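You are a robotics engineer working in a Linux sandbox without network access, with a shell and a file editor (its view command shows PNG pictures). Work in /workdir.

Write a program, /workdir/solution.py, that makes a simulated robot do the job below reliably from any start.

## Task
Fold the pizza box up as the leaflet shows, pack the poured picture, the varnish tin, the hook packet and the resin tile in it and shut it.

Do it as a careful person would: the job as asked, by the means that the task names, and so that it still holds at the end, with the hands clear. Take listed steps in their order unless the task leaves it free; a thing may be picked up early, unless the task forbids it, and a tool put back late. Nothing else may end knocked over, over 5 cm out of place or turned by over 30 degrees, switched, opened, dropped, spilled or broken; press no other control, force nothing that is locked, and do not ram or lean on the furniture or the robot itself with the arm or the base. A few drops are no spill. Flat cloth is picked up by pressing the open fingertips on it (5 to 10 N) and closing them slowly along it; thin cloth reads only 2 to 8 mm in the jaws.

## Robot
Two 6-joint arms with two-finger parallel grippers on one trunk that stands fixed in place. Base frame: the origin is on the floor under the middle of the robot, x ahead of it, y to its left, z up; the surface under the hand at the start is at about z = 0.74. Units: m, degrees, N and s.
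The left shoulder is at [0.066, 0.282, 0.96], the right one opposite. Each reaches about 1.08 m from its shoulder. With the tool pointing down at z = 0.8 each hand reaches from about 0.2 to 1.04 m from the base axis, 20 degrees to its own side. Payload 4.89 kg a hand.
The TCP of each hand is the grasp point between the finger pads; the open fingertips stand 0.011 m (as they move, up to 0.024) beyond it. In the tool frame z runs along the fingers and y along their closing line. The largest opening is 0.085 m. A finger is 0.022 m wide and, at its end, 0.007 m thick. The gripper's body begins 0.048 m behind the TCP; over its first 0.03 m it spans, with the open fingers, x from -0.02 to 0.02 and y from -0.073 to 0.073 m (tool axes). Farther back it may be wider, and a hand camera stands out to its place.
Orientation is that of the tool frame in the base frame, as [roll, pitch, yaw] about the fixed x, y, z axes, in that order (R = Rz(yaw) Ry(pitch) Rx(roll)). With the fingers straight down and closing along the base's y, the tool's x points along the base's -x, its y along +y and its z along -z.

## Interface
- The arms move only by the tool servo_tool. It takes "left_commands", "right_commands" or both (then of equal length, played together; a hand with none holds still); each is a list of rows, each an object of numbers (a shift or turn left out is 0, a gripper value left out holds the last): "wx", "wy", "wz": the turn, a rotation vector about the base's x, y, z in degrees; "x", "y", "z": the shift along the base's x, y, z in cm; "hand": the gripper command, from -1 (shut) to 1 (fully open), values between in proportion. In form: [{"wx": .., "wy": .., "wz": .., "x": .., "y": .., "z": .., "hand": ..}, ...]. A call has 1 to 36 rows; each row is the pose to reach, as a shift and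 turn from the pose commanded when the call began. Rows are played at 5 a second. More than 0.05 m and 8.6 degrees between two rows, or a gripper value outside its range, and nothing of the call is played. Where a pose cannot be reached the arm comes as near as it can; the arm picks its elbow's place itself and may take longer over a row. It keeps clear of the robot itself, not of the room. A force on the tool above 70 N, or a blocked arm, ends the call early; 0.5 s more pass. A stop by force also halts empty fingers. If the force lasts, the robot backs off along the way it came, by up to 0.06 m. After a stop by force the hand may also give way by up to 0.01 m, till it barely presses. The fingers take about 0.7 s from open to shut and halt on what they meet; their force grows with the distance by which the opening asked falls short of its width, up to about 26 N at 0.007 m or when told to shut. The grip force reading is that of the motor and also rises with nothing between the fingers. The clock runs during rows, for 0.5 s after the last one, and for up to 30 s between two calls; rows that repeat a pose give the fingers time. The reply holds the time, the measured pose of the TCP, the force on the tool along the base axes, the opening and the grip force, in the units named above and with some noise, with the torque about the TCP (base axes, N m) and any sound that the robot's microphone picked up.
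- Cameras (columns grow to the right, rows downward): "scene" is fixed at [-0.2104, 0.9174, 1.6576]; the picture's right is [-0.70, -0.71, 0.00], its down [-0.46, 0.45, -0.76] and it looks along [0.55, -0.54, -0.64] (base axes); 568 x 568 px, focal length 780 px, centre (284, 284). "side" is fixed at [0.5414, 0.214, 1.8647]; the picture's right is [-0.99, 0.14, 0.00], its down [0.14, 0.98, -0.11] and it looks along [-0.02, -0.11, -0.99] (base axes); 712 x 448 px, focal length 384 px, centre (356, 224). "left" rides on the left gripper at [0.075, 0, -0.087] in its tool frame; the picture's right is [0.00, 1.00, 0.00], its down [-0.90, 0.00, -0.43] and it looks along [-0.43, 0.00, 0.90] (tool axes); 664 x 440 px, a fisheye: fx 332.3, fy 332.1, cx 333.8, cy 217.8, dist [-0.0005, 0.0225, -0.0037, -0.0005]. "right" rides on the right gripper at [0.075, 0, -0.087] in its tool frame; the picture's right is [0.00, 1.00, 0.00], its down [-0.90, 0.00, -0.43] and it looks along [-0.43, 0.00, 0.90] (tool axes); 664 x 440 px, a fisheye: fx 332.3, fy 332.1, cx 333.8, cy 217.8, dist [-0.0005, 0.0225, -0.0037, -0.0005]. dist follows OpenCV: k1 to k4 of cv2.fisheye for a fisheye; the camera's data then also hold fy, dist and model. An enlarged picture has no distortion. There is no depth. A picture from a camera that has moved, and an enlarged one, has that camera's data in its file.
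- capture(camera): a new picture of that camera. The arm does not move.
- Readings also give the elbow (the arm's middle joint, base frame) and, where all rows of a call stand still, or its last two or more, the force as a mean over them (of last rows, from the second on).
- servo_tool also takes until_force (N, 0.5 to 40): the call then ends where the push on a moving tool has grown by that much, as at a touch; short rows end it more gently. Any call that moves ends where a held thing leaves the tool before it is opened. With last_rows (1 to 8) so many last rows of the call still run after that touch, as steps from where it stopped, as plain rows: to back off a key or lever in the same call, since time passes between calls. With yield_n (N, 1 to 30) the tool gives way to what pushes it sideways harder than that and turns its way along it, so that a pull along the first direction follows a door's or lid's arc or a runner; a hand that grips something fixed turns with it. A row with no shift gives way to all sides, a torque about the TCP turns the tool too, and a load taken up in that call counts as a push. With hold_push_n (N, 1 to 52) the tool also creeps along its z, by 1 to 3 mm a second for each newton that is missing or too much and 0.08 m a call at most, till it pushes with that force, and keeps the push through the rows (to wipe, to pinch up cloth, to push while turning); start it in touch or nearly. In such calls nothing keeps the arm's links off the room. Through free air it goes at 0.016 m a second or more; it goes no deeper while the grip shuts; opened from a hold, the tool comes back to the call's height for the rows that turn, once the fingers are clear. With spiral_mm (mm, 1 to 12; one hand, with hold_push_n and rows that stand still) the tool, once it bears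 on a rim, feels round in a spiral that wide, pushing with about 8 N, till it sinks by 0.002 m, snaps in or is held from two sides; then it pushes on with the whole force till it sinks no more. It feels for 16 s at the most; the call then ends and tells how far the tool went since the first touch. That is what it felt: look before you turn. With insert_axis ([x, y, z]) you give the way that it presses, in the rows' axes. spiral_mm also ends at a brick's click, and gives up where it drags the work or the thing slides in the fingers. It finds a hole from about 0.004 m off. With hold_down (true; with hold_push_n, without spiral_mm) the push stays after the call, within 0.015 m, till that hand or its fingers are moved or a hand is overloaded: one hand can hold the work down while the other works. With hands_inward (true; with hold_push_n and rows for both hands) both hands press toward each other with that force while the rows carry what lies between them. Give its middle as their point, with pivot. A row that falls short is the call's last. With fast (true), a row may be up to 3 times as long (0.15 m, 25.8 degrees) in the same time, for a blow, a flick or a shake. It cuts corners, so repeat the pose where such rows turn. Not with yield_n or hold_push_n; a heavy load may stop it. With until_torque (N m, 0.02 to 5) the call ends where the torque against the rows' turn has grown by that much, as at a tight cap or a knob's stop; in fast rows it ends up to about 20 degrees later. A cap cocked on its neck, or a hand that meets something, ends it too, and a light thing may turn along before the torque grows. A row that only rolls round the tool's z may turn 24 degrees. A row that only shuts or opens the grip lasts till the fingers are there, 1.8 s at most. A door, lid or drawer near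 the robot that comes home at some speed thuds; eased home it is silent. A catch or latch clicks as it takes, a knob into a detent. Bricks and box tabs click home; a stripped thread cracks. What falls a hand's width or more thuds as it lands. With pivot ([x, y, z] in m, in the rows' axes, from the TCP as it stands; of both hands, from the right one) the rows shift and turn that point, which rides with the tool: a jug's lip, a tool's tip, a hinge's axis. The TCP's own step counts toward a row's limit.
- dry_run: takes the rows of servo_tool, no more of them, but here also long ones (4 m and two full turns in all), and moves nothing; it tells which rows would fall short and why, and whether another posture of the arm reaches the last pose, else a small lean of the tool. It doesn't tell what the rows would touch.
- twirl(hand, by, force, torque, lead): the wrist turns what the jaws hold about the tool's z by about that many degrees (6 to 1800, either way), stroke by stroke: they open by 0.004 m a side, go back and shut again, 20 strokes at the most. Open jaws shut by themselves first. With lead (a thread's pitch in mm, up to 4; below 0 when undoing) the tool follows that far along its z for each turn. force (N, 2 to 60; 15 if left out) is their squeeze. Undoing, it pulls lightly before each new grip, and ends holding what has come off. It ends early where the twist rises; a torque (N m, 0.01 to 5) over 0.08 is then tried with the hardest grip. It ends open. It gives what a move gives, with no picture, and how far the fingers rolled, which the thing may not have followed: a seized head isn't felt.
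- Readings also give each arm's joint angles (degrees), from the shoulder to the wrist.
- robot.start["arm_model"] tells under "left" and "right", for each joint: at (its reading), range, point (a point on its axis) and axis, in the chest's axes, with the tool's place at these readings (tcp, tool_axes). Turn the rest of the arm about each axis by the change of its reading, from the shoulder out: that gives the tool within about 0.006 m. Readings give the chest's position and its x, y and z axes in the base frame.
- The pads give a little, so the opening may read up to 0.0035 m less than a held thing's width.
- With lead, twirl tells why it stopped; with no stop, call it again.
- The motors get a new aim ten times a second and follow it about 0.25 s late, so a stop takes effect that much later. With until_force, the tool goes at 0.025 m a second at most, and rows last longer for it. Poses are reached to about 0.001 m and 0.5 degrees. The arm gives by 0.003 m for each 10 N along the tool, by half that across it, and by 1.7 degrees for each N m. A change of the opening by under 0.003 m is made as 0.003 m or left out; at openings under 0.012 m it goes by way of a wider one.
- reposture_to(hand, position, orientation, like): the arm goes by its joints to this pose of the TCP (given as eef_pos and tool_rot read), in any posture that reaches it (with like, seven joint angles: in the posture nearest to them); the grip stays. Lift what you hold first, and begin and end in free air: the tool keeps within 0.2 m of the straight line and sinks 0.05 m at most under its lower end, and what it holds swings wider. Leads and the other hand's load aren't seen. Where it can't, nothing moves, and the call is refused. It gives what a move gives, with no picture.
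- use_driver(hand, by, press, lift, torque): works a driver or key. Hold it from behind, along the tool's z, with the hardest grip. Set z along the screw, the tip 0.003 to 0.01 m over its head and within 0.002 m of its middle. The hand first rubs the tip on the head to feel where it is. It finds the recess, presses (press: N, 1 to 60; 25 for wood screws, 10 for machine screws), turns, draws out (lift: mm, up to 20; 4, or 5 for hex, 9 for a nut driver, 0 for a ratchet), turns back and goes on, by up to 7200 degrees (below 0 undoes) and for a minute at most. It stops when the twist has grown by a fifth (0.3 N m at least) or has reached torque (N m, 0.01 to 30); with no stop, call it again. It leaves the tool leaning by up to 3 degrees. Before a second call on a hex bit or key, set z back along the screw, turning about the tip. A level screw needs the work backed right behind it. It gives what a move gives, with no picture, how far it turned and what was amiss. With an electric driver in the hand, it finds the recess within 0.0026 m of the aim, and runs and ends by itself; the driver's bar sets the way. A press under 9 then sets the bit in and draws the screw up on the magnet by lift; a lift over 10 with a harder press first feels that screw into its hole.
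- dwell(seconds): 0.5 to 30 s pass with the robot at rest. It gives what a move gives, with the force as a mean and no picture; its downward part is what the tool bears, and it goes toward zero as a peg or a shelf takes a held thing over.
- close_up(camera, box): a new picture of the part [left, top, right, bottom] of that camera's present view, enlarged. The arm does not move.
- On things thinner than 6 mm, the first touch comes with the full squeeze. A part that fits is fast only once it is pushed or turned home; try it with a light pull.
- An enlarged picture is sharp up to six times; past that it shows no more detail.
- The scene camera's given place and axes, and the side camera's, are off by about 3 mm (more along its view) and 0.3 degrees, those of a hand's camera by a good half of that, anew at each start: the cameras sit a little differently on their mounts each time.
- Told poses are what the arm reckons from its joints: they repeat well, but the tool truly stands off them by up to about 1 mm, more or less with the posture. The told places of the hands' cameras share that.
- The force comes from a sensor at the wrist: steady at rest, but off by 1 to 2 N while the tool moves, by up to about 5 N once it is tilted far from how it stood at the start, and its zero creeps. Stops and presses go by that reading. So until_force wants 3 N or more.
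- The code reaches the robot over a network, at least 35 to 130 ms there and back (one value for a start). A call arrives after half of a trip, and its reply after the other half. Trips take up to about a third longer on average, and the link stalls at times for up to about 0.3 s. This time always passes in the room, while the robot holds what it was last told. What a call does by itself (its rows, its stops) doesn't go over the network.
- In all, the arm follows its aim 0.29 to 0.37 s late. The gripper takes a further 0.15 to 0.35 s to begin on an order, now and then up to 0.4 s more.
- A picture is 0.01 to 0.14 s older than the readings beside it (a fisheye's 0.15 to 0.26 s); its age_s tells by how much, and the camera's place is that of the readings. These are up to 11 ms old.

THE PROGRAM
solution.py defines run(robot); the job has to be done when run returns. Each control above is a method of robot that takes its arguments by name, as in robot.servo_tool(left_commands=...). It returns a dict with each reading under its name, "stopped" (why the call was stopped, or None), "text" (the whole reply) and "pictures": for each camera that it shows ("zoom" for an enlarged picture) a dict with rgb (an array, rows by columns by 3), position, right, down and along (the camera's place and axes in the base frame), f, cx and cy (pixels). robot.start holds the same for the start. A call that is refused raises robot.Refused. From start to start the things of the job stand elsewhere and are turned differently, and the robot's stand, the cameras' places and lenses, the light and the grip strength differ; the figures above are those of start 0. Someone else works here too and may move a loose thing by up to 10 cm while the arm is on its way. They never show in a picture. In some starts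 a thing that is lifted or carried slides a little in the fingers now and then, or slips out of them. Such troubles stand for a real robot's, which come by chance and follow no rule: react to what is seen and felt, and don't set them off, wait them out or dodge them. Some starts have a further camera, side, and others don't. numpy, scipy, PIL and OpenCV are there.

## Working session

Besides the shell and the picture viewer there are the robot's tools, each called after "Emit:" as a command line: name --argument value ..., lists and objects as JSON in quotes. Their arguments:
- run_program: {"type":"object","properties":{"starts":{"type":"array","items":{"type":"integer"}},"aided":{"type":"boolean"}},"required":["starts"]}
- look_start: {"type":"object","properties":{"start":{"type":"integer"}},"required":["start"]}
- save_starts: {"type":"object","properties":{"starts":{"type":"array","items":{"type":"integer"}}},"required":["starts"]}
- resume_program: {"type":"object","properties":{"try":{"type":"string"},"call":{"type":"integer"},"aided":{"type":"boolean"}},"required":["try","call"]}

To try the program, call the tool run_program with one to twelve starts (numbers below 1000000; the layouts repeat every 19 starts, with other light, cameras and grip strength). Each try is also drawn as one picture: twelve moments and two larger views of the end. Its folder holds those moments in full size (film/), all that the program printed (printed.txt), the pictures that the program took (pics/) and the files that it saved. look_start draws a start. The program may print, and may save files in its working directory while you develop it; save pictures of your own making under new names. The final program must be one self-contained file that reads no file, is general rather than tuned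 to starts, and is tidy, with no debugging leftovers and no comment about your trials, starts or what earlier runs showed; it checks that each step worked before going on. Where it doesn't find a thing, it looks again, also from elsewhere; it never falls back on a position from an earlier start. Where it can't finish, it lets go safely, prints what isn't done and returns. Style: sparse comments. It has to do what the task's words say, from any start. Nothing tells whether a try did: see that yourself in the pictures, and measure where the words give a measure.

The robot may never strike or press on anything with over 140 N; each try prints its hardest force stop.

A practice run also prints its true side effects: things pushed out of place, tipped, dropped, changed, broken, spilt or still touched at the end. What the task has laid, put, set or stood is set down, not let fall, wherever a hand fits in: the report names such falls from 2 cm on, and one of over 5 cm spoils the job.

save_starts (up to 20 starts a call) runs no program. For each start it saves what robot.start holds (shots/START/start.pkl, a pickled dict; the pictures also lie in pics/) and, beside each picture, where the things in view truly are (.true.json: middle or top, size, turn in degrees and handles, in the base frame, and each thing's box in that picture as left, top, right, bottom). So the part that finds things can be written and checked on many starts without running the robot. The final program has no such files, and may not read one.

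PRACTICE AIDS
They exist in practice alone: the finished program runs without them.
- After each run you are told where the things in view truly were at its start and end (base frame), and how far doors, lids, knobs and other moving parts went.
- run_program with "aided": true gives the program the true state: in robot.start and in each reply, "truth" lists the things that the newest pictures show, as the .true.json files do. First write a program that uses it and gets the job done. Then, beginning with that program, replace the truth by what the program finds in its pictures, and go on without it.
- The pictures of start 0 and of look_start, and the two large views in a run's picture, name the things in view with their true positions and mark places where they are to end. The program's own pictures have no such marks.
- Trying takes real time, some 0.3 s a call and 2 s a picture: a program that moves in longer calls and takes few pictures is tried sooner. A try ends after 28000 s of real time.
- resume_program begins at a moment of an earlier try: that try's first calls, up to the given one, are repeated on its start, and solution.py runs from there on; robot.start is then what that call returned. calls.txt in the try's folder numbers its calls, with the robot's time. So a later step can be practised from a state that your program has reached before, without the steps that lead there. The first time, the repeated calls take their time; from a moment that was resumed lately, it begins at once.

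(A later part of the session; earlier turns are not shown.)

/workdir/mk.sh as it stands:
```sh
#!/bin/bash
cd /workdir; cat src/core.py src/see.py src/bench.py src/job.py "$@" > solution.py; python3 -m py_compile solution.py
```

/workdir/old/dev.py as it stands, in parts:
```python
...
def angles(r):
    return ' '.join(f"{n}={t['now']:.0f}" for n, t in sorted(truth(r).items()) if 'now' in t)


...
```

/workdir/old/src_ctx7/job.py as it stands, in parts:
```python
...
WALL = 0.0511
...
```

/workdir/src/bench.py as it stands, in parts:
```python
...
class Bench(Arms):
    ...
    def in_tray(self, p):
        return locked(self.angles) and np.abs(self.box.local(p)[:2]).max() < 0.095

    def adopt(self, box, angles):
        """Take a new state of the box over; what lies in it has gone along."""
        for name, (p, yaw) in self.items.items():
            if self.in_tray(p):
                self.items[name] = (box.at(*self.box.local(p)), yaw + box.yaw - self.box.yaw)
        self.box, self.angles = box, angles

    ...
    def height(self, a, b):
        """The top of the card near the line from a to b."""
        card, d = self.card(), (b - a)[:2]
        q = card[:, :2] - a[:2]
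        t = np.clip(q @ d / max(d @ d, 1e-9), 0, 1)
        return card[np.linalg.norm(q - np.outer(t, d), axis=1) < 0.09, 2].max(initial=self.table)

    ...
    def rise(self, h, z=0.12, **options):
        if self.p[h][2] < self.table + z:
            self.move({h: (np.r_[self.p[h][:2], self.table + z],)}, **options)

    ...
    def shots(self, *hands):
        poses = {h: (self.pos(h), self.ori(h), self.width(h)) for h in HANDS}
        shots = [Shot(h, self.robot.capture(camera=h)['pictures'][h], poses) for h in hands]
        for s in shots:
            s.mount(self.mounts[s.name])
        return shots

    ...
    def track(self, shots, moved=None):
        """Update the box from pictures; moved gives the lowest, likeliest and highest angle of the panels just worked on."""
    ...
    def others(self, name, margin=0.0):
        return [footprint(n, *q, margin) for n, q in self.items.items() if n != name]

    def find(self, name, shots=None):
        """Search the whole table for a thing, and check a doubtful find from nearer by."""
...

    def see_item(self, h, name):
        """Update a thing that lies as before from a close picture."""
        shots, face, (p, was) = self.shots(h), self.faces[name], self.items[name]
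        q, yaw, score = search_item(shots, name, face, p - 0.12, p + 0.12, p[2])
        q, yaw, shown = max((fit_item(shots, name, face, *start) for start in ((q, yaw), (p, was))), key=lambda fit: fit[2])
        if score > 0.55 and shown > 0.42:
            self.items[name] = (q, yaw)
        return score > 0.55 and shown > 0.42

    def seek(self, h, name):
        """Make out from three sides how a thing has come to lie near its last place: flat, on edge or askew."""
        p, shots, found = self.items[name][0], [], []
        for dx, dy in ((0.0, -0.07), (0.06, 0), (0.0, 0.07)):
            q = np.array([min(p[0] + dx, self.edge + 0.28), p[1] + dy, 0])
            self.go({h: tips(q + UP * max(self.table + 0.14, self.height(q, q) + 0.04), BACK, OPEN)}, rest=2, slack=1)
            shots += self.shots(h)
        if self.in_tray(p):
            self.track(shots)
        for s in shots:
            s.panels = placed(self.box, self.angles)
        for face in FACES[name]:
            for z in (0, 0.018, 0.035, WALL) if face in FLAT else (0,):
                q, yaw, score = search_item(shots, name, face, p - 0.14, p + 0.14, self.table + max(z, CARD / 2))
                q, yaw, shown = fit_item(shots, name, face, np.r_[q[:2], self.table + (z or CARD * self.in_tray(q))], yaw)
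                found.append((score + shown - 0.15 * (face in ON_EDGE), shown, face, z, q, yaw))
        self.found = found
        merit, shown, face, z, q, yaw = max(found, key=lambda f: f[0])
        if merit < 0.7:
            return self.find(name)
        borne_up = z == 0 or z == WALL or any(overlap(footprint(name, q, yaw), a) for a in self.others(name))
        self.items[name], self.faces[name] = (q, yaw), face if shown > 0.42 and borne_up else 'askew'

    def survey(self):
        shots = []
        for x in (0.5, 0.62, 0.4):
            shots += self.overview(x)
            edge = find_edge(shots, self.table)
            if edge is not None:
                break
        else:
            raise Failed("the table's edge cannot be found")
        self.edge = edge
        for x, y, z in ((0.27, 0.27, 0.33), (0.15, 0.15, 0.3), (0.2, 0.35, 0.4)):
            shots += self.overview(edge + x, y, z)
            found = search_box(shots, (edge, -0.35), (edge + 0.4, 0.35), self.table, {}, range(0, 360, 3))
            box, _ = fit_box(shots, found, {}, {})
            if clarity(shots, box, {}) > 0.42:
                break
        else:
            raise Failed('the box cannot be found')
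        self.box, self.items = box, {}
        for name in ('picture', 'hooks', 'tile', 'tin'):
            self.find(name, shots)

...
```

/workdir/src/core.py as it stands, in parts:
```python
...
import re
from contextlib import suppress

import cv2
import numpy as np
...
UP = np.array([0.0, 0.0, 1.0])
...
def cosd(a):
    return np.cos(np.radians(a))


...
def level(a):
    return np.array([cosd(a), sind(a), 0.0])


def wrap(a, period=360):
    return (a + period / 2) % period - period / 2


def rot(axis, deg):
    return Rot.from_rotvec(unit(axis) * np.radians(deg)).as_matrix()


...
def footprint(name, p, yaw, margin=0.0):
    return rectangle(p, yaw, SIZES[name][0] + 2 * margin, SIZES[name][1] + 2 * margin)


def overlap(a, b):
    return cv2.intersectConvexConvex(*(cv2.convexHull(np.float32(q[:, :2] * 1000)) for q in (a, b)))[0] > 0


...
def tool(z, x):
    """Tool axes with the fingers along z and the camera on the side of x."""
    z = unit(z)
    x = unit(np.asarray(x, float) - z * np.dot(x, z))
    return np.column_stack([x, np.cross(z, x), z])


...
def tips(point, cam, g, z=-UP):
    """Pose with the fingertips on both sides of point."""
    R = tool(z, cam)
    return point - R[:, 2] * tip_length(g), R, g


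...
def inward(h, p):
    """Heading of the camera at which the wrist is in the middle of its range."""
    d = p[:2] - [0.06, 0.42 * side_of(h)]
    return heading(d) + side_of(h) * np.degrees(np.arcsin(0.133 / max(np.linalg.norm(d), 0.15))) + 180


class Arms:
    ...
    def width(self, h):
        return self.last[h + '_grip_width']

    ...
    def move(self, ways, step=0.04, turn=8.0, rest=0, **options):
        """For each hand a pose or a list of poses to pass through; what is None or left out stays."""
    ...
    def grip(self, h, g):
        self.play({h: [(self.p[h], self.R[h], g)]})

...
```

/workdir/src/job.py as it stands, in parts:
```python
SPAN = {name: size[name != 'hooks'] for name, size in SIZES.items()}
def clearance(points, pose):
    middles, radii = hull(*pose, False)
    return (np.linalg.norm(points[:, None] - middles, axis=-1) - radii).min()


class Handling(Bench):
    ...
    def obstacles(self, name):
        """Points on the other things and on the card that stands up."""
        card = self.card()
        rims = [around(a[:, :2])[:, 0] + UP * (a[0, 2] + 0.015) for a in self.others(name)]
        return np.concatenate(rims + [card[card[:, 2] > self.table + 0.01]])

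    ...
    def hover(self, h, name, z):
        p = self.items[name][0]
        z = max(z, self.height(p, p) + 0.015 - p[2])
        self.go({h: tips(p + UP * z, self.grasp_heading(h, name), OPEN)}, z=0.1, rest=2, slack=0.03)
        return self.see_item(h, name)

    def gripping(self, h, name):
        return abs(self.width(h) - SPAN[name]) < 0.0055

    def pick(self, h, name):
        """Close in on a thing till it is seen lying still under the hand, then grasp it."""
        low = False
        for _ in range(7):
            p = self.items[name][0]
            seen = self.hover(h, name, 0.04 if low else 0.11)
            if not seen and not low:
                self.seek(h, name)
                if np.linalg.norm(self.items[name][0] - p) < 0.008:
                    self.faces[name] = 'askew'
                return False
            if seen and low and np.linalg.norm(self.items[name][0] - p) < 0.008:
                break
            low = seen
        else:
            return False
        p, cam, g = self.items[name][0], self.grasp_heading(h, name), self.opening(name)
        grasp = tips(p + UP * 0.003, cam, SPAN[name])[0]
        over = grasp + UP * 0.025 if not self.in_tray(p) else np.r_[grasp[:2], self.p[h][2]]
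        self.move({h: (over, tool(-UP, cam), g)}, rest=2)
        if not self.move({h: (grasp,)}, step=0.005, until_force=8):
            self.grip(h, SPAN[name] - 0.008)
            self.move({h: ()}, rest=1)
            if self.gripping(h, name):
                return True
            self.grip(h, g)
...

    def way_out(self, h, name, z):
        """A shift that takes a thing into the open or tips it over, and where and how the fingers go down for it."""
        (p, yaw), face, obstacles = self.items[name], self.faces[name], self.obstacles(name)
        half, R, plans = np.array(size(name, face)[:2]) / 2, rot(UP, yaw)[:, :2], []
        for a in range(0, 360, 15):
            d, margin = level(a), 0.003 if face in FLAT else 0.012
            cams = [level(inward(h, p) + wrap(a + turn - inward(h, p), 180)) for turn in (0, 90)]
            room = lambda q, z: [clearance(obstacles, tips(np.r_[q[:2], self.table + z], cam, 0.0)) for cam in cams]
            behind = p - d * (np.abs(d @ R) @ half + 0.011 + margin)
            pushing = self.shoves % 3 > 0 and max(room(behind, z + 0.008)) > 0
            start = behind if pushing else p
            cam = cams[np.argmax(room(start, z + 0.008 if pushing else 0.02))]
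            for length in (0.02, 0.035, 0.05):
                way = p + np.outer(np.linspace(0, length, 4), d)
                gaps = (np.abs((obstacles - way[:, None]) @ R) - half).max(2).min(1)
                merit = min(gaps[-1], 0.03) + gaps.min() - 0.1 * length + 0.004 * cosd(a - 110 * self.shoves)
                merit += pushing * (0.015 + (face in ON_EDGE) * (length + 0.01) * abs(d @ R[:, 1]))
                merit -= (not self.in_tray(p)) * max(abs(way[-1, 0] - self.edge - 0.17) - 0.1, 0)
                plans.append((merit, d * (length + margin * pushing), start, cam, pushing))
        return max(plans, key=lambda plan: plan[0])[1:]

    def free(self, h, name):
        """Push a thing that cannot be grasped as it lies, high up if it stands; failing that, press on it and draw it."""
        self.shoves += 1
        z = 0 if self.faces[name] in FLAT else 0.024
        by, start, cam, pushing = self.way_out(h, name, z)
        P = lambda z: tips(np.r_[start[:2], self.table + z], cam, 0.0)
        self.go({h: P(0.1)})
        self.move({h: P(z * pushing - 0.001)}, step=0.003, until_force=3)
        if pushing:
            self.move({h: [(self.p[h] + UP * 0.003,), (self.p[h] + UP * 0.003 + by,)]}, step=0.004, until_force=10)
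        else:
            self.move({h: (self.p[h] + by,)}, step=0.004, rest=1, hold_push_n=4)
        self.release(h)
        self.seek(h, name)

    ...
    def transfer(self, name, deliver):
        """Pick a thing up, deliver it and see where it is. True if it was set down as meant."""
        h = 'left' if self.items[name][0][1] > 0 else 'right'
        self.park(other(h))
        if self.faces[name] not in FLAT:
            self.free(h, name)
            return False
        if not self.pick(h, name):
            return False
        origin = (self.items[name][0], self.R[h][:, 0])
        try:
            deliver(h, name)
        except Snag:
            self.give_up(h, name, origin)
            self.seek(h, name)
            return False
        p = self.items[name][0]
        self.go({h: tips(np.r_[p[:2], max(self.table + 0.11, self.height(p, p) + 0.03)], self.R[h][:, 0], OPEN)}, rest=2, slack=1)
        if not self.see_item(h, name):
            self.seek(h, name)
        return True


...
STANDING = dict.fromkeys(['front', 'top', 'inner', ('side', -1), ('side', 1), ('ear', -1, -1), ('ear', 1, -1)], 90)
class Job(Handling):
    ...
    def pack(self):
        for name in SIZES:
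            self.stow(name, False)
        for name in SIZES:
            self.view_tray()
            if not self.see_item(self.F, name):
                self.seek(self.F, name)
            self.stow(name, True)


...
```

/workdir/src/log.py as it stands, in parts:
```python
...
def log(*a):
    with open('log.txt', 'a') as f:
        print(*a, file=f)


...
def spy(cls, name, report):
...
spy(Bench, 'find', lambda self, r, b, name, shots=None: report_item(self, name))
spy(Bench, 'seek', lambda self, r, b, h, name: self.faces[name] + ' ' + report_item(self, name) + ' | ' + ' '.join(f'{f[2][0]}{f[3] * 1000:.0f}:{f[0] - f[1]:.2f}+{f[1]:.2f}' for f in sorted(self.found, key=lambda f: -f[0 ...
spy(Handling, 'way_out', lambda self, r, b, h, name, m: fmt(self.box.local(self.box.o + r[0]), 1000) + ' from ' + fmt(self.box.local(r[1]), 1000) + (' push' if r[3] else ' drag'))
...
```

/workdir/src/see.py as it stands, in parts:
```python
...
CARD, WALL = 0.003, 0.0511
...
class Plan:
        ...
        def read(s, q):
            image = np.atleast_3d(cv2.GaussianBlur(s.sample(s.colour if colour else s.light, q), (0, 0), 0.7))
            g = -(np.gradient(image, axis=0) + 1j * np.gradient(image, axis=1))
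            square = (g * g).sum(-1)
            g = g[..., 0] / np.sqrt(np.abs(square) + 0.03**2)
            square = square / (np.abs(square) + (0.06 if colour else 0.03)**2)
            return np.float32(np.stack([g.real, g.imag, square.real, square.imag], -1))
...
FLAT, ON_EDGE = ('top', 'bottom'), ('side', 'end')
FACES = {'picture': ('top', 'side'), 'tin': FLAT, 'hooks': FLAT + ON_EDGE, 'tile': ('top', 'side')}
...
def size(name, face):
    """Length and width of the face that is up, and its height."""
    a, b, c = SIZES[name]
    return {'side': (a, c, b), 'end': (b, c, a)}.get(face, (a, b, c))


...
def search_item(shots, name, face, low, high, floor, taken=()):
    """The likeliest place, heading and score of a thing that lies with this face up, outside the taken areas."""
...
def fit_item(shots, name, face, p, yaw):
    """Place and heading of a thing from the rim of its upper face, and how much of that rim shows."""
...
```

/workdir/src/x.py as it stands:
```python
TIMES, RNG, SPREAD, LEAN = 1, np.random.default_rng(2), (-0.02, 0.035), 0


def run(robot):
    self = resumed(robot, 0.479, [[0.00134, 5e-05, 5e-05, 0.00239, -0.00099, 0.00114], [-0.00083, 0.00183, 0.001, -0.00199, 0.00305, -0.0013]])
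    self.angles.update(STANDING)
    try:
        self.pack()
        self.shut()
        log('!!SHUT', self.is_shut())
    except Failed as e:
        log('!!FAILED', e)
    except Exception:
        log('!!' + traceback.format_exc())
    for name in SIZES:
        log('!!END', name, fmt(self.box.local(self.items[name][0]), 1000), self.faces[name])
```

Emit:
resume_program --try "048_start44" --call 249 --aided true

```text
start 44: the program ran to its end; ended at 801 s after 136 calls; force stops 0; side effects: none; picture: runs/053_start44/film.png
truly, at the start (base frame, m): pizza box middle [0.709, -0.025, 0.741], turned 160.0 degrees; poured picture middle [0.681, 0.353, 0.748], turned 142.0 degrees; pizza box inside top [0.708, -0.027, 0.743], turned 160.0 degrees; varnish tin middle [0.563, 0.153, 0.749], turned 24.0 degrees; hook packet middle [0.607, -0.462, 0.749], turned 178.0 degrees; resin tile middle [0.736, -0.397, 0.748], turned -114.0 degrees; pizza box right front ear middle [0.641, 0.129, 0.741], turned to -0.0 degrees (shut 90.0, open 0.0); pizza box right side middle [0.6, 0.014, 0.741], turned to 0.0 degrees (shut 90.0, open 0.0); pizza box lid middle [0.629, -0.248, 0.741], turned to 0.0 degrees (shut 90.0, open 0.0); pizza box lid flap middle [0.592, -0.352, 0.741], turned to 0.0 degrees (shut 90.0, open 0.0); pizza box right lid wing middle [0.529, -0.215, 0.741], turned to 0.0 degrees (shut 90.0, open 0.0); pizza box left lid wing middle [0.728, -0.286, 0.741], turned to 0.0 degrees (shut 90.0, open 0.0); pizza box front wall middle [0.75, 0.089, 0.741], turned to -0.0 degrees (shut 90.0, open 0.0); pizza box wall top middle [0.759, 0.114, 0.741], turned to -0.0 degrees (shut 90.0, open 0.0); pizza box back wall middle [0.668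, -0.139, 0.741], turned to -0.0 degrees (shut 90.0, open 0.0); pizza box inner wall middle [0.768, 0.14, 0.741], turned to 0.0 degrees (shut 90.0, open 0.0)
truly, at the end (base frame, m): pizza box middle [0.532, 0.025, 0.741], turned 178.0 degrees; poured picture middle [0.571, 0.147, 0.748], turned 88.0 degrees; pizza box inside top [0.532, 0.023, 0.743], turned 178.0 degrees; varnish tin middle [0.58, 0.399, 0.749], turned 38.0 degrees; hook packet middle [0.607, -0.462, 0.749], turned 178.0 degrees; resin tile middle [0.802, -0.4, 0.748], turned -90.0 degrees; pizza box wall top middle [0.535, 0.118, 0.79], turned to 90.3 degrees (shut 90.0, open 0.0); pizza box front wall middle [0.535, 0.121, 0.766], turned to 89.4 degrees (shut 90.0, open 0.0); pizza box left front ear middle [0.597, 0.116, 0.766], turned to 89.6 degrees (shut 90.0, open 0.0); pizza box inner wall middle [0.535, 0.114, 0.766], turned to 88.8 degrees (shut 90.0, open 0.0); pizza box right front ear middle [0.473, 0.12, 0.766], turned to 89.6 degrees (shut 90.0, open 0.0); pizza box lid flap middle [0.522, -0.275, 0.873], turned to 56.0 degrees (shut 90.0, open 0.0); pizza box left side middle [0.623, 0.022, 0.766], turned to 90.0 degrees (shut 90.0, open 0.0); pizza box right side middle [0.44, 0.028, 0.766], turned to 90.0 degrees (shut 90.0, open 0.0); pizza box left lid wing middle [0.61, -0.19, 0.827], turned to 94.9 degrees (shut 90.0, open 0.0); pizza box lid middle [0.525, -0.194, 0.809], turned to 0.9 degrees (shut 90.0, open 0.0)
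truly, parts that move: pizza box right front ear turns from 90 (shut) to 0 (open) degrees: -0 at the start, -0 to 89.6 on the way, 89.6 at the end; pizza box right side turns from 90 (shut) to 0 (open) degrees: 0 at the start, 0 to 90 on the way, 90 at the end; pizza box lid turns from 90 (shut) to 0 (open) degrees: 0 at the start, 0 to 2.2 on the way, 0.9 at the end; pizza box lid flap turns from 90 (shut) to 0 (open) degrees: 0 at the start, 0 to 56.8 on the way, 56 at the end; pizza box right lid wing turns from 90 (shut) to 0 (open) degrees: 0 at the start, 0 to 95.2 on the way, 95.1 at the end; pizza box left lid wing turns from 90 (shut) to 0 (open) degrees: 0 at the start, 0 to 95.1 on the way, 94.9 at the end; pizza box front wall turns from 90 (shut) to 0 (open) degrees: -0 at the start, -0 to 89.5 on the way, 89.4 at the end; pizza box wall top turns from 90 (shut) to 0 (open) degrees: -0 at the start, -0 to 95 on the way, 90.3 at the end
```

```bash
cd /workdir && ./P; sed -n 12,45p runs/053_start44/log.txt | cut -c1-150
```

```text
### /workdir/runs/053_start44
DROP picture [45 -96]
seek top picture [27 -135 0] y-93 err[-0 -0] z8 tilt0 | t0:1.01+0.68 t18:0.89+0.45 t35:0.79+0.44
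!!SNAG set_down<put_in ('dropped',)
seek askew picture [19 -111 35] y-90 err[-6 -34] z8 tilt0 | t35:0.67+0.52 s0:0.59+0.54 t0:0.47+0.50
way_out [-26 -56 0] from [52 -42 35] push
seek top picture [19 -148 0] y-85 err[-1 2] z8 tilt0 | t0:0.90+0.69 t35:0.83+0.43 t18:0.81+0.29
seek top picture [18 -154 0] y-82 err[-1 1] z8 tilt0 | t0:0.92+0.56 t18:0.85+0.30 t51:0.71+0.36
seek top picture [18 -158 0] y-83 err[-1 1] z8 tilt0 | t0:0.91+0.54 t35:0.75+0.45 t18:0.86+0.32
seek top picture [17 -164 0] y-83 err[-0 2] z8 tilt0 | t0:0.92+0.68 t18:0.84+0.35 t35:0.74+0.35
seek top picture [16 -167 0] y-84 err[-0 -0] z8 tilt0 | t0:0.93+0.62 t18:0.84+0.29 t35:0.75+0.36
seek top picture [15 -173 0] y-84 err[-1 -1] z8 tilt0 | t0:0.93+0.59 t18:0.84+0.35 t35:0.75+0.35
!!FAILED the poured picture stays in the way
!!END picture [15 -173 0] top
!!END tin [-20 -423 0] top
!!END hooks [157 420 0] top
!!END tile [338 325 0] top
583 carry<dev_carry F[45 -96 99]f[0 0 -1]w50 
584 carry<dev_carry F[45 -96 100]f[1 0 -0]w50 
DROP picture [45 -96]
585 grip<dev_carry F[45 -96 100]f[1 0 -0]w85 
586 dev_carry<put_in F[33 -57 100]f[0 0 -0]w85 
    !!SNAG dev_carry<put_in ('injected',)
589 go<seek F[34 14 151]f[0 0 -0]w85 back=32 
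592 go<seek F[93 -57 151]f[0 1 -0]w85 
594 go<seek F[34 -126 151]f[1 1 -0]w85 
    track ok c0.67 moved[0 -1]y0.6 box[-0.1 0.7]y-1 w+=0/95
    seek top picture [27 -135 0] y-93 err[-0 -0] z8 tilt0 | t0:1.01+0.68 t18:0.89+0.45 t35:0.79+0.44
601 go<look F[0 -30 161]f[1 0 -0]w85 
    track ok c0.64 moved[-1 -1]y-0.0 box[0.9 1.3]y-1 
606 go<hover F[28 -134 120]f[1 1 -0]w85 
    see_item ok picture [27 -134 0] y-93 err[-1 -0] z8 tilt0
609 go<hover F[27 -135 75]f[0 0 0]w85 
    see_item ok picture [27 -134 0] y-93 err[-1 -0] z8 tilt0
610 pick<transfer F[28 -135 50]f[0 1 4]w76 top=95 box[3.0 -10.7]y-1t25 
613 pick<transfer F[28 -135 26]f[1 -2 6]w76 inner=85 box[2.1 -21.7]y-1t38 
614 grip<pick F[27 -134 26]f[-1 1 6]w45 back=35 box[-16.1 -1.9]y-12t47 
616 pick<transfer F[27 -134 26]f[-1 0 6]w45 box[-16.1 -1.9]y-12t47 
619 carry<dev_carry F[-0 51 97]f[0 0 0]w42 back=32 box[-19.3 19.1]y-11 
620 carry<dev_carry F[-0 51 97]f[0 1 -0]w42 
    track ok c0.67 moved[-20 19]y-10.7 box[0.3 0.2]y0 back=0/32 inner=90/85
    !!SNAG set_down<put_in ('dropped',)
624 go<seek F[38 96 150]f[0 0 -0]w85 box[0.3 0.2]y0 
627 go<seek F[84 17 151]f[0 1 0]w85 
630 go<seek F[13 -41 151]f[1 1 0]w85 
    track ok c0.68 moved[0 -1]y0.0 box[-0.2 0.8]y0 inner=90/85
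    seek askew picture [19 -111 35] y-90 err[-6 -34] z8 tilt0 | t35:0.67+0.52 s0:0.59+0.54 t0:0.47+0.50
637 go<look F[0 -30 161]f[1 0 -0]w85 
    track ok c0.68 moved[-1 -1]y0.1 box[0.7 1.8]y0 inner=90/85
    way_out [-26 -56 0] from [52 -42 35] push
642 go<free F[52 -42 124]f[0 0 0]w0 
```

```bash
cd /workdir && sed -n 46,78p runs/053_start44/log.txt | cut -c1-130; cat runs/04[78]*/log.txt | grep -A1 "grip<pick" | grep "pick<transfer" | grep -o "w[0-9]*" | sort | uniq -c | tr '\n' ' '
```

```text
648 free<transfer F[53 -42 48]f[0 0 0]w0 
652 free<transfer F[26 -98 51]f[0 1 -0]w0 box[-2.3 -21.0]y5 
654 rise<release F[26 -99 120]f[1 0 -1]w0 
656 go<seek F[32 -41 150]f[1 0 -0]w85 
659 go<seek F[79 -121 150]f[1 0 -0]w85 
662 go<seek F[8 -179 150]f[1 1 -0]w85 
    seek top picture [19 -148 0] y-85 err[-1 2] z8 tilt0 | t0:0.90+0.69 t35:0.83+0.43 t18:0.81+0.29
666 go<hover F[19 -148 120]f[0 0 0]w85 
    see_item ok picture [19 -149 0] y-84 err[-1 2] z8 tilt0
669 go<hover F[19 -149 75]f[0 0 0]w85 
    see_item ok picture [19 -149 0] y-84 err[-1 2] z8 tilt0
670 pick<transfer F[19 -148 49]f[0 0 0]w74 
672 pick<transfer F[19 -148 24]f[1 0 0]w74 
678 grip<pick F[19 -148 24]f[1 1 0]w59 box[-2.2 -26.1]y6 
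679 pick<transfer F[19 -148 24]f[0 1 3]w59 
680 grip<pick F[19 -148 24]f[0 0 0]w74 inner=86 top=93 
682 rise<pick F[19 -148 120]f[0 0 -1]w74 
684 go<seek F[31 -79 150]f[1 0 -0]w85 
686 go<seek F[78 -159 150]f[0 1 -0]w85 
689 go<seek F[7 -217 151]f[0 1 -0]w85 
    seek top picture [18 -154 0] y-82 err[-1 1] z8 tilt0 | t0:0.92+0.56 t18:0.85+0.30 t51:0.71+0.36
694 go<hover F[18 -153 120]f[1 0 -0]w85 
    see_item ok picture [18 -154 0] y-83 err[-1 1] z8 tilt0
696 go<hover F[18 -154 75]f[1 0 0]w85 
    see_item ok picture [19 -153 0] y-84 err[-1 -0] z8 tilt0
698 pick<transfer F[18 -153 49]f[1 0 -0]w74 
700 pick<transfer F[18 -152 24]f[1 0 0]w74 
706 grip<pick F[18 -152 25]f[1 1 1]w59 box[-1.9 -30.2]y6 
707 pick<transfer F[18 -152 25]f[-1 0 2]w59 
708 grip<pick F[18 -153 24]f[1 1 -0]w74 
709 rise<pick F[18 -152 120]f[0 0 -1]w74 
712 go<seek F[30 -83 150]f[0 0 -0]w85 
714 go<seek F[77 -163 151]f[-0 1 -0]w85 
     26 w42      10 w45      23 w46      32 w50       1 w51       5 w57       9 w58      18 w59 
```

```bash
cd /workdir
python3 - <<'E'
s=open('src/job.py').read()
s=s.replace("return abs(self.width(h) - SPAN[name]) < 0.0055","return -0.0045 < self.width(h) - SPAN[name] < 0.004")
a=s.index("        grasp = tips(p + UP * 0.003, cam, SPAN[name])[0]"); b=s.index("    def way_out(")
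s=s[:a]+'''        if clearance(self.obstacles(name), tips(p + UP * 0.003, cam, g)) > -0.004:
            grasp = tips(p + UP * 0.003, cam, SPAN[name])[0]
            over = grasp + UP * 0.025 if self.height(p, p) < self.table + 0.02 else np.r_[grasp[:2], self.p[h][2]]
            self.move({h: (over, tool(-UP, cam), g)}, rest=2)
            if not self.move({h: (grasp,)}, step=0.005, until_force=8):
                self.grip(h, SPAN[name] - 0.008)
                self.move({h: ()}, rest=1)
                if self.gripping(h, name):
                    return True
                self.grip(h, g)
            self.rise(h)
            if not self.stayed(h, name):
                return False
        self.free(h, name)
        return False

    def stayed(self, h, name):
        p = self.items[name][0]
        self.seek(h, name)
        return np.linalg.norm((self.items[name][0] - p)[:2]) < 0.008

'''+s[b:]
s=s.replace('''                self.seek(h, name)
                if np.linalg.norm(self.items[name][0] - p) < 0.008:
                    self.faces[name] = 'askew'
''','''                if self.stayed(h, name):
                    self.faces[name] = 'askew'
''')
open('src/job.py','w').write(s)
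s=open('src/bench.py').read()
s=s.replace("    def seek(self, h, name):","    def seek(self, h, name, again=True):")
s=s.replace('''        if self.in_tray(p):
            self.track(shots)
''','''        if np.linalg.norm(p - self.box.o) < 0.2:
            self.track(shots)
''')
s=s.replace('''face if shown > 0.42 and borne_up else 'askew'
''','''face if shown > 0.42 and borne_up else 'askew'
        if again and np.linalg.norm((q - p)[:2]) > 0.11:
            self.seek(h, name, False)
''')
open('src/bench.py','w').write(s)
s=open('src/log.py').read()
s=s.replace("spy(Bench, 'seek', lambda self, r, b, h, name:","spy(Bench, 'seek', lambda self, r, b, h, name, again=True:")
open('src/log.py','w').write(s)
E
./mk.sh src/log.py src/resume.py src/inject.py src/x.py
```

```text
(no output)
```

Emit:
resume_program --try "048_start44" --call 249 --aided true

```text
start 44: the program ran to its end; ended at 1509 s after 509 calls; force stops 0; side effects: none; picture: runs/054_start44/film.png
truly, at the start (base frame, m): pizza box middle [0.709, -0.025, 0.741], turned 160.0 degrees; poured picture middle [0.681, 0.353, 0.748], turned 142.0 degrees; pizza box inside top [0.708, -0.027, 0.743], turned 160.0 degrees; varnish tin middle [0.563, 0.153, 0.749], turned 24.0 degrees; hook packet middle [0.607, -0.462, 0.749], turned 178.0 degrees; resin tile middle [0.736, -0.397, 0.748], turned -114.0 degrees; pizza box right front ear middle [0.641, 0.129, 0.741], turned to -0.0 degrees (shut 90.0, open 0.0); pizza box right side middle [0.6, 0.014, 0.741], turned to 0.0 degrees (shut 90.0, open 0.0); pizza box lid middle [0.629, -0.248, 0.741], turned to 0.0 degrees (shut 90.0, open 0.0); pizza box lid flap middle [0.592, -0.352, 0.741], turned to 0.0 degrees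 (shut 90.0, open 0.0); pizza box right lid wing middle [0.529, -0.215, 0.741], turned to 0.0 degrees (shut 90.0, open 0.0); pizza box left lid wing middle [0.728, -0.286, 0.741], turned to 0.0 degrees (shut 90.0, open 0.0); pizza box front wall middle [0.75, 0.089, 0.741], turned to -0.0 degrees (shut 90.0, open 0.0); pizza box wall top middle [0.759, 0.114, 0.741], turned to -0.0 degrees (shut 90.0, open 0.0); pizza box back wall middle [0.668, -0.139, 0.741], turned to -0.0 degrees (shut 90.0, open 0.0); pizza box inner wall middle [0.768, 0.14, 0.741], turned to 0.0 degrees (shut 90.0, open 0.0)
truly, at the end (base frame, m): pizza box middle [0.551, -0.008, 0.741], turned -180.0 degrees; poured picture middle [0.532, -0.059, 0.751], turned 90.0 degrees; pizza box inside top [0.551, -0.01, 0.743], turned -180.0 degrees; varnish tin middle [0.498, 0.018, 0.752], turned 42.0 degrees; hook packet middle [0.61, 0.001, 0.772], turned -43.0 degrees; resin tile middle [0.698, 0.05, 0.748], turned 27.0 degrees; pizza box left front ear middle [0.614, 0.085, 0.766], turned to 89.6 degrees (shut 90.0, open 0.0); pizza box lid flap middle [0.552, -0.306, 0.877], turned to 56.7 degrees (shut 90.0, open 0.0); pizza box wall top middle [0.551, 0.085, 0.789], turned to 91.2 degrees (shut 90.0, open 0.0); pizza box left side middle [0.643, -0.008, 0.766], turned to 89.3 degrees (shut 90.0, open 0.0); pizza box front wall middle [0.551, 0.088, 0.766], turned to 89.4 degrees (shut 90.0, open 0.0); pizza box inner wall middle [0.551, 0.081, 0.766], turned to 87.9 degrees (shut 90.0, open 0.0); pizza box right front ear middle [0.489, 0.085, 0.766], turned to 89.6 degrees (shut 90.0, open 0.0); pizza box left lid wing middle [0.637, -0.219, 0.829], turned to 95.0 degrees (shut 90.0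, open 0.0); pizza box lid middle [0.552, -0.226, 0.811], turned to 1.3 degrees (shut 90.0, open 0.0); pizza box left back ear middle [0.616, -0.104, 0.766], turned to 85.3 degrees (shut 90.0, open 0.0)
truly, parts that move: pizza box right front ear turns from 90 (shut) to 0 (open) degrees: -0 at the start, -0 to 89.6 on the way, 89.6 at the end; pizza box right side turns from 90 (shut) to 0 (open) degrees: 0 at the start, 0 to 90 on the way, 90 at the end; pizza box lid turns from 90 (shut) to 0 (open) degrees: 0 at the start, 0 to 2.2 on the way, 1.3 at the end; pizza box lid flap turns from 90 (shut) to 0 (open) degrees: 0 at the start, 0 to 56.8 on the way, 56.7 at the end; pizza box right lid wing turns from 90 (shut) to 0 (open) degrees: 0 at the start, 0 to 95.2 on the way, 95.2 at the end; pizza box left lid wing turns from 90 (shut) to 0 (open) degrees: 0 at the start, 0 to 95.1 on the way, 95 at the end; pizza box front wall turns from 90 (shut) to 0 (open) degrees: -0 at the start, -0 to 89.5 on the way, 89.4 at the end; pizza box wall top turns from 90 (shut) to 0 (open) degrees: -0 at the start, -0 to 92.7 on the way, 91.2 at the end
```

```bash
cd /workdir && ./P
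```

```text
### /workdir/runs/054_start44
578 carry<dev_carry F[115 -304 63]f[0 1 -0]w42 !!['stopped in row 6 (left hand): LEFT']
!!SNAG carry<dev_carry ('stopped in row 6 (left hand): the held thing left the tool; the commanded pose is now the measured
seek top picture [135 -356 0] y144 err[-0 1] z8 tilt0 | t0:1.01+0.60 t18:0.94+0.40 t35:0.76+0.39
614 carry<dev_carry F[54 -120 100]f[0 -0 -0]w42 !!['stopped in row 7 (left hand): LEFT']
!!SNAG carry<dev_carry ('stopped in row 7 (left hand): the held thing left the tool; the commanded pose is now the measured
seek top picture [77 -177 0] y139 err[1 -1] z8 tilt0 | t0:1.00+0.62 t18:0.90+0.41 t35:0.77+0.48
DROP tin [-27 -94]
seek top tin [-28 -93 51] y89 err[-1 0] z60 tilt2 | t51:1.16+0.53 b51:0.68+0.59 t35:0.84+0.35
DROP hooks [67 -1]
seek bottom hooks [65 -14 3] y-128 err[3 0] z33 tilt61 | b0:0.61+0.48 b35:0.57+0.43 b18:0.65+0.35
see_item !!NO hooks [65 -14 3] y-128 err[2 2] z33 tilt61
seek top hooks [39 46 3] y90 err[-23 -59] z33 tilt61 | t0:0.50+0.61 b35:0.58+0.45 b18:0.59+0.44
way_out [-20 -0 0] from [39 50 3] drag
seek end hooks [70 -3 3] y137 err[7 -11] z33 tilt61 | e0:0.51+0.52 t51:0.38+0.58 b0:0.52+0.37
way_out [-60 -17 0] from [109 8 3] push
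track !!NO c0.01 moved[0 0]y0.0 box[-56.7 6.1]y10 back=0/29 w+=0/95
seek top hooks [-28 46 3] y101 err[-29 -62] z33 tilt57 | t0:0.43+0.61 e0:0.54+0.47 b35:0.50+0.42
see_item !!NO hooks [49 10 3] y106 err[-13 -18] z33 tilt57
see_item !!NO hooks [76 -6 3] y135 err[15 -2] z33 tilt57
see_item !!NO hooks [73 -6 3] y134 err[11 -2] z33 tilt57
see_item !!NO hooks [60 -8 3] y43 err[-2 -1] z33 tilt57
see_item !!NO hooks [60 -9 3] y47 err[-2 0] z33 tilt57
see_item !!NO hooks [60 -9 3] y47 err[-2 0] z33 tilt57
seek bottom hooks [65 -5 3] y-139 err[3 -5] z33 tilt57 | b0:0.57+0.51 b35:0.59+0.48 t0:0.50+0.57
way_out [-25 -25 0] from [65 -5 3] drag
seek top hooks [20 45 3] y-89 err[-41 -55] z33 tilt57 | t0:0.48+0.62 b0:0.59+0.50 b35:0.59+0.46
DROP tile [105 -3]
seek top tile [152 -44 0] y123 err[-3 0] z8 tilt180 | t0:0.88+0.77 t18:0.82+0.46 t35:0.69+0.43
!!SNAG set_down<put_in ('something is in the way',)
seek top tile [152 -45 0] y123 | t0:0.94+0.72 t18:0.80+0.36 s0:0.42+0.64
!!SNAG set_down<put_in ('something is in the way',)
seek top tile [152 -47 0] y122 err[-0 2] z8 tilt180 | t0:0.94+0.67 t18:0.80+0.34 s0:0.42+0.56
!!SNAG set_down<put_in ('something is in the way',)
seek top tile [151 -48 0] y120 | t0:0.95+0.70 t18:0.79+0.35 s0:0.41+0.59
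!!SNAG set_down<put_in ('something is in the way',)
seek top tile [150 -50 0] y119 err[-0 2] z8 tilt180 | t0:0.94+0.73 t18:0.79+0.37 s0:0.44+0.58
!!SNAG set_down<put_in ('something is in the way',)
seek top tile [149 -52 0] y119 err[-1 2] z8 tilt180 | t0:0.92+0.67 t18:0.77+0.33 s0:0.47+0.62
!!SNAG set_down<put_in ('something is in the way',)
seek top tile [149 -54 0] y118 | t0:0.93+0.67 t18:0.77+0.37 s0:0.46+0.49
!!SNAG set_down<put_in ('something is in the way',)
seek top tile [147 -55 0] y117 | t0:0.94+0.69 t18:0.77+0.37 s0:0.46+0.59
!!SNAG set_down<put_in ('something is in the way',)
seek top tile [147 -57 0] y116 | t0:0.94+0.67 t18:0.77+0.36 s0:0.46+0.60
!!SNAG set_down<put_in ('something is in the way',)
seek top tile [146 -59 0] y116 err[-0 3] z8 tilt180 | t0:0.94+0.68 t18:0.76+0.38 s0:0.47+0.55
!!FAILED the resin tile does not lie in the box
!!END picture [-0 52 3] top
!!END tin [-53 -23 3] top
!!END hooks [20 45 3] top
!!END tile [146 -59 0] top
```

```bash
cd /workdir
python3 - <<'E'
s=open('src/job.py').read()
a=s.index("    def way_out(self, h, name, z):"); b=s.index("    def free(self, h, name):")
s=s[:a]+'''    def way_out(self, h, name, z):
        """A shift that takes a thing into the open or tips it over, and where and how the fingers go down for it."""
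        (p, yaw), face, obstacles = self.items[name], self.faces[name], self.obstacles(name)
        half, R, plans = np.array(size(name, face)[:2]) / 2, rot(UP, yaw)[:, :2], []
        margin = 0.003 if face in FLAT else 0.01
        for a, length, turn, pushing in product(range(0, 360, 15), (0.02, 0.035, 0.05), (0, 90), {False, self.shoves % 3 > 0}):
            d, cam = level(a), level(inward(h, p) + wrap(a + turn - inward(h, p), 180))
            start = np.r_[p[:2], self.table + 0.02]
            if pushing:
                start += UP * (z - 0.012) - d * (np.abs(d @ R) @ half + 0.011 + margin)
            by, steps = d * (length + margin * pushing), np.linspace(0, 1, 4)
            room = min(clearance(obstacles, tips(start + by * t, cam, 0.0)) for t in steps)
            gaps = [(np.abs((obstacles - p - d * length * t) @ R) - half).max(1).min() for t in steps]
            merit = min(gaps[-1], 0.03) + min(gaps) + 5 * min(room, 0) - 0.1 * length + 0.004 * cosd(a - 110 * self.shoves)
            merit += pushing * (0.02 + (face in ON_EDGE) * (length + 0.01) * abs(d @ R[:, 1]))
            merit -= (not self.in_tray(p)) * max(abs((p + by)[0] - self.edge - 0.17) - 0.1, 0)
            plans.append((merit, by, start, cam, pushing))
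        return max(plans, key=lambda plan: plan[0])[1:]

'''+s[b:]
a=s.index("    def pick(self, h, name):"); b=s.index("        p, cam, g = self.items[name][0], self.grasp_heading")
s=s[:a]+'''    def close_in(self, h, name):
        """True once a thing is seen lying still under the hand."""
        low = False
        for _ in range(7):
            p = self.items[name][0]
            seen = self.hover(h, name, 0.04 if low else 0.11)
            if not seen and not low:
                break
            if seen and low and np.linalg.norm(self.items[name][0] - p) < 0.008:
                return True
            low = seen
        if self.stayed(h, name):
            self.faces[name] = 'askew'
        return False

    def pick(self, h, name):
        """Grasp a thing, or else shift it for the next try."""
        if self.faces[name] not in FLAT:
            return self.free(h, name)
        if not self.close_in(h, name):
            return False
'''+s[b:]
s=s.replace('''        if self.faces[name] not in FLAT:
            self.free(h, name)
            return False
        if not self.pick(h, name):''','''        if not self.pick(h, name):''')
s=s.replace('''        if self.faces[name] not in FLAT:
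            return self.free(h, name)
''','''        if self.faces[name] not in FLAT:
            self.free(h, name)
            return False
''')
s=s.replace("return self.see_item(h, name)","return self.see_item(self.shots(h), name)")
s=s.replace("if not self.see_item(h, name):","if not self.see_item(self.shots(h), name):")
s=s.replace("if not self.see_item(self.F, name):","if not self.see_item(self.shots(self.F), name):")
open('src/job.py','w').write(s)
s=open('src/core.py').read()
s=s.replace("from contextlib import suppress\n","from contextlib import suppress\nfrom itertools import product\n")
open('src/core.py','w').write(s)
s=open('src/bench.py').read()
s=s.replace('''    def see_item(self, h, name):
        """Update a thing that lies as before from a close picture."""
        shots, face, (p, was) = self.shots(h), self.faces[name], self.items[name]''','''    def see_item(self, shots, name):
        """Update a thing that lies as before from close pictures."""
        face, (p, was) = self.faces[name], self.items[name]''')
a=s.index("        for face in FACES[name]:\n            for z in"); b=s.index("    def survey(self):")
s=s[:a]+'''        for n, (q, _) in self.items.items():
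            if n != name and self.in_tray(q) and self.in_tray(p):
                self.see_item(shots, n)
        for face in FACES[name]:
            for z in (0, 0.018, 0.035, WALL) if face in FLAT else (0,):
                taken = self.others(name, 0.005) if z == 0 else ()
                q, yaw, score = search_item(shots, name, face, p - 0.14, p + 0.14, self.table + max(z, CARD / 2), taken)
                q, yaw, shown = fit_item(shots, name, face, np.r_[q[:2], self.table + (z or CARD * self.in_tray(q))], yaw)
                borne_up = z in (0, WALL) or any(overlap(footprint(name, q, yaw), a) for a in self.others(name))
                sure = face in ON_EDGE or score > 0.72 and shown > 0.42 and borne_up
                found.append((score + shown / 2 - 0.05 * (face in ON_EDGE), face if sure else 'askew', q, yaw, z, score, shown, face))
        self.found = found
        merit, face, q, yaw = max(found, key=lambda f: f[0])[:4]
        if merit < 0.55:
            return self.find(name)
        self.items[name], self.faces[name] = (q, yaw), face
        if again and np.linalg.norm((q - p)[:2]) > 0.11:
            self.seek(h, name, False)

'''+s[b:]
open('src/bench.py','w').write(s)
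s=open('src/log.py').read()
s=s.replace("f'{f[2][0]}{f[3] * 1000:.0f}:{f[0] - f[1]:.2f}+{f[1]:.2f}'","f'{f[7][0]}{f[4] * 1000:.0f}:{f[5]:.2f}+{f[6]:.2f}'")
open('src/log.py','w').write(s)
s=open('src/x.py').read()
s=s.replace("    self.angles.update(STANDING)\n","    self.angles.update(STANDING)\n    self.angles.update({'back': 31, 'lid': 2, 'flap': 56, ('wing', 1): 95, ('wing', -1): 95, ('ear', 1, 1): 85, ('ear', -1, 1): 85})\n")
open('src/x.py','w').write(s)
E
./mk.sh src/log.py src/resume.py src/inject.py src/x.py
```

```text
(no output)
```

Emit:
resume_program --try "048_start44" --call 249 --aided true

```text
start 44: the program ran to its end; ended at 967 s after 203 calls; force stops 0; side effects: none; picture: runs/055_start44/film.png
truly, at the start (base frame, m): pizza box middle [0.709, -0.025, 0.741], turned 160.0 degrees; poured picture middle [0.681, 0.353, 0.748], turned 142.0 degrees; pizza box inside top [0.708, -0.027, 0.743], turned 160.0 degrees; varnish tin middle [0.563, 0.153, 0.749], turned 24.0 degrees; hook packet middle [0.607, -0.462, 0.749], turned 178.0 degrees; resin tile middle [0.736, -0.397, 0.748], turned -114.0 degrees; pizza box right front ear middle [0.641, 0.129, 0.741], turned to -0.0 degrees (shut 90.0, open 0.0); pizza box right side middle [0.6, 0.014, 0.741], turned to 0.0 degrees (shut 90.0, open 0.0); pizza box lid middle [0.629, -0.248, 0.741], turned to 0.0 degrees (shut 90.0, open 0.0); pizza box lid flap middle [0.592, -0.352, 0.741], turned to 0.0 degrees (shut 90.0, open 0.0); pizza box right lid wing middle [0.529, -0.215, 0.741], turned to 0.0 degrees (shut 90.0, open 0.0); pizza box left lid wing middle [0.728, -0.286, 0.741], turned to 0.0 degrees (shut 90.0, open 0.0); pizza box front wall middle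 [0.75, 0.089, 0.741], turned to -0.0 degrees (shut 90.0, open 0.0); pizza box wall top middle [0.759, 0.114, 0.741], turned to -0.0 degrees (shut 90.0, open 0.0); pizza box back wall middle [0.668, -0.139, 0.741], turned to -0.0 degrees (shut 90.0, open 0.0); pizza box inner wall middle [0.768, 0.14, 0.741], turned to 0.0 degrees (shut 90.0, open 0.0)
truly, at the end (base frame, m): pizza box middle [0.546, -0.005, 0.741], turned -180.0 degrees; poured picture middle [0.545, -0.057, 0.751], turned 91.0 degrees; pizza box inside top [0.546, -0.007, 0.743], turned -180.0 degrees; varnish tin middle [0.585, 0.16, 0.763], turned -165.0 degrees; hook packet middle [0.607, -0.462, 0.749], turned 178.0 degrees; resin tile middle [0.802, -0.4, 0.748], turned -90.0 degrees; pizza box wall top middle [0.545, 0.088, 0.789], turned to 92.5 degrees (shut 90.0, open 0.0); pizza box lid flap middle [0.548, -0.295, 0.888], turned to 56.8 degrees (shut 90.0, open 0.0); pizza box front wall middle [0.545, 0.091, 0.766], turned to 89.4 degrees (shut 90.0, open 0.0); pizza box inner wall middle [0.545, 0.084, 0.766], turned to 86.7 degrees (shut 90.0, open 0.0); pizza box left front ear middle [0.607, 0.088, 0.766], turned to 89.6 degrees (shut 90.0, open 0.0); pizza box right front ear middle [0.483, 0.087, 0.766], turned to 89.6 degrees (shut 90.0, open 0.0); pizza box left lid wing middle [0.633, -0.211, 0.835], turned to 95.1 degrees (shut 90.0, open 0.0); pizza box lid middle [0.548, -0.219, 0.817], turned to 2.1 degrees (shut 90.0, open 0.0); pizza box left side middle [0.637, -0.005, 0.766], turned to 90.0 degrees (shut 90.0, open 0.0); pizza box right side middle [0.454, -0.006, 0.766], turned to 90.0 degrees (shut 90.0, open 0.0)
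truly, parts that move: pizza box right front ear turns from 90 (shut) to 0 (open) degrees: -0 at the start, -0 to 89.6 on the way, 89.6 at the end; pizza box right side turns from 90 (shut) to 0 (open) degrees: 0 at the start, 0 to 90 on the way, 90 at the end; pizza box lid turns from 90 (shut) to 0 (open) degrees: 0 at the start, 0 to 2.2 on the way, 2.1 at the end; pizza box lid flap turns from 90 (shut) to 0 (open) degrees: 0 at the start, 0 to 56.8 on the way, 56.8 at the end; pizza box right lid wing turns from 90 (shut) to 0 (open) degrees: 0 at the start, 0 to 95.2 on the way, 95.2 at the end; pizza box left lid wing turns from 90 (shut) to 0 (open) degrees: 0 at the start, 0 to 95.1 on the way, 95.1 at the end; pizza box front wall turns from 90 (shut) to 0 (open) degrees: -0 at the start, -0 to 89.4 on the way, 89.4 at the end; pizza box wall top turns from 90 (shut) to 0 (open) degrees: -0 at the start, -0 to 92.5 on the way, 92.5 at the end
```

```bash
cd /workdir && ./P
```

```text
### /workdir/runs/055_start44
DROP picture [45 -96]
seek top picture [30 -134 0] y-99 err[-0 -0] z8 tilt0 | t0:0.96+0.68 t18:0.82+0.42 t35:0.79+0.48
way_out [-9 -34 0] from [30 -133 20] drag
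seek top picture [25 -164 0] y90 err[-1 0] z8 tilt0 | t0:1.03+0.68 t18:0.90+0.34 t35:0.78+0.26
DROP tin [-27 -94]
seek askew tin [-25 -123 18] y90 err[3 -6] z23 tilt87 | b18:0.50+0.52 t35:0.38+0.39 t18:0.40+0.35
seek askew tin [-25 -123 18] y90 err[3 -6] z23 tilt87 | b18:0.50+0.52 t35:0.38+0.39 t18:0.40+0.35
way_out [58 -15 0] from [-72 -111 32] push
seek askew tin [27 -143 0] y89 err[-4 -5] z23 tilt87 | t0:0.38+0.36 b18:0.34+0.41 b0:0.32+0.43
way_out [17 -10 0] from [28 -143 20] drag
seek askew tin [35 -146 0] y89 err[-6 -6] z23 tilt87 | t0:0.39+0.35 t35:0.33+0.29 b0:0.31+0.30
way_out [26 -15 0] from [-9 -120 32] push
seek askew tin [35 -146 0] y89 err[-5 -6] z23 tilt87 | t0:0.41+0.36 b0:0.33+0.36 t18:0.33+0.23
way_out [-29 -8 0] from [83 -133 32] push
seek askew tin [22 -150 0] y89 err[-5 -7] z22 tilt87 | t0:0.44+0.40 b0:0.35+0.33 t18:0.33+0.33
way_out [20 0 0] from [23 -151 20] drag
seek askew tin [-5 -143 0] y89 err[-4 -7] z23 tilt87 | t0:0.39+0.36 t18:0.34+0.28 b0:0.33+0.30
way_out [26 -15 0] from [-50 -117 32] push
seek askew tin [6 -146 0] y89 err[-6 -7] z23 tilt87 | t0:0.39+0.33 b0:0.33+0.29 b35:0.33+0.24
way_out [26 -15 0] from [-39 -120 32] push
seek askew tin [-4 -142 0] y90 err[-7 -10] z23 tilt87 | t0:0.39+0.34 t35:0.34+0.30 b0:0.31+0.25
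way_out [17 -10 0] from [-3 -142 20] drag
seek askew tin [8 -147 0] y89 err[-7 -8] z23 tilt87 | t0:0.42+0.29 b0:0.37+0.29 t35:0.34+0.25
way_out [29 -7 0] from [-39 -135 32] push
seek askew tin [36 -158 0] y89 err[-5 -6] z23 tilt87 | t0:0.41+0.32 b0:0.35+0.28 t35:0.31+0.29
!!FAILED the varnish tin does not lie in the box
!!END picture [-1 51 3] top
!!END tin [36 -158 0] askew
!!END hooks [57 459 0] top
!!END tile [253 399 0] top
```

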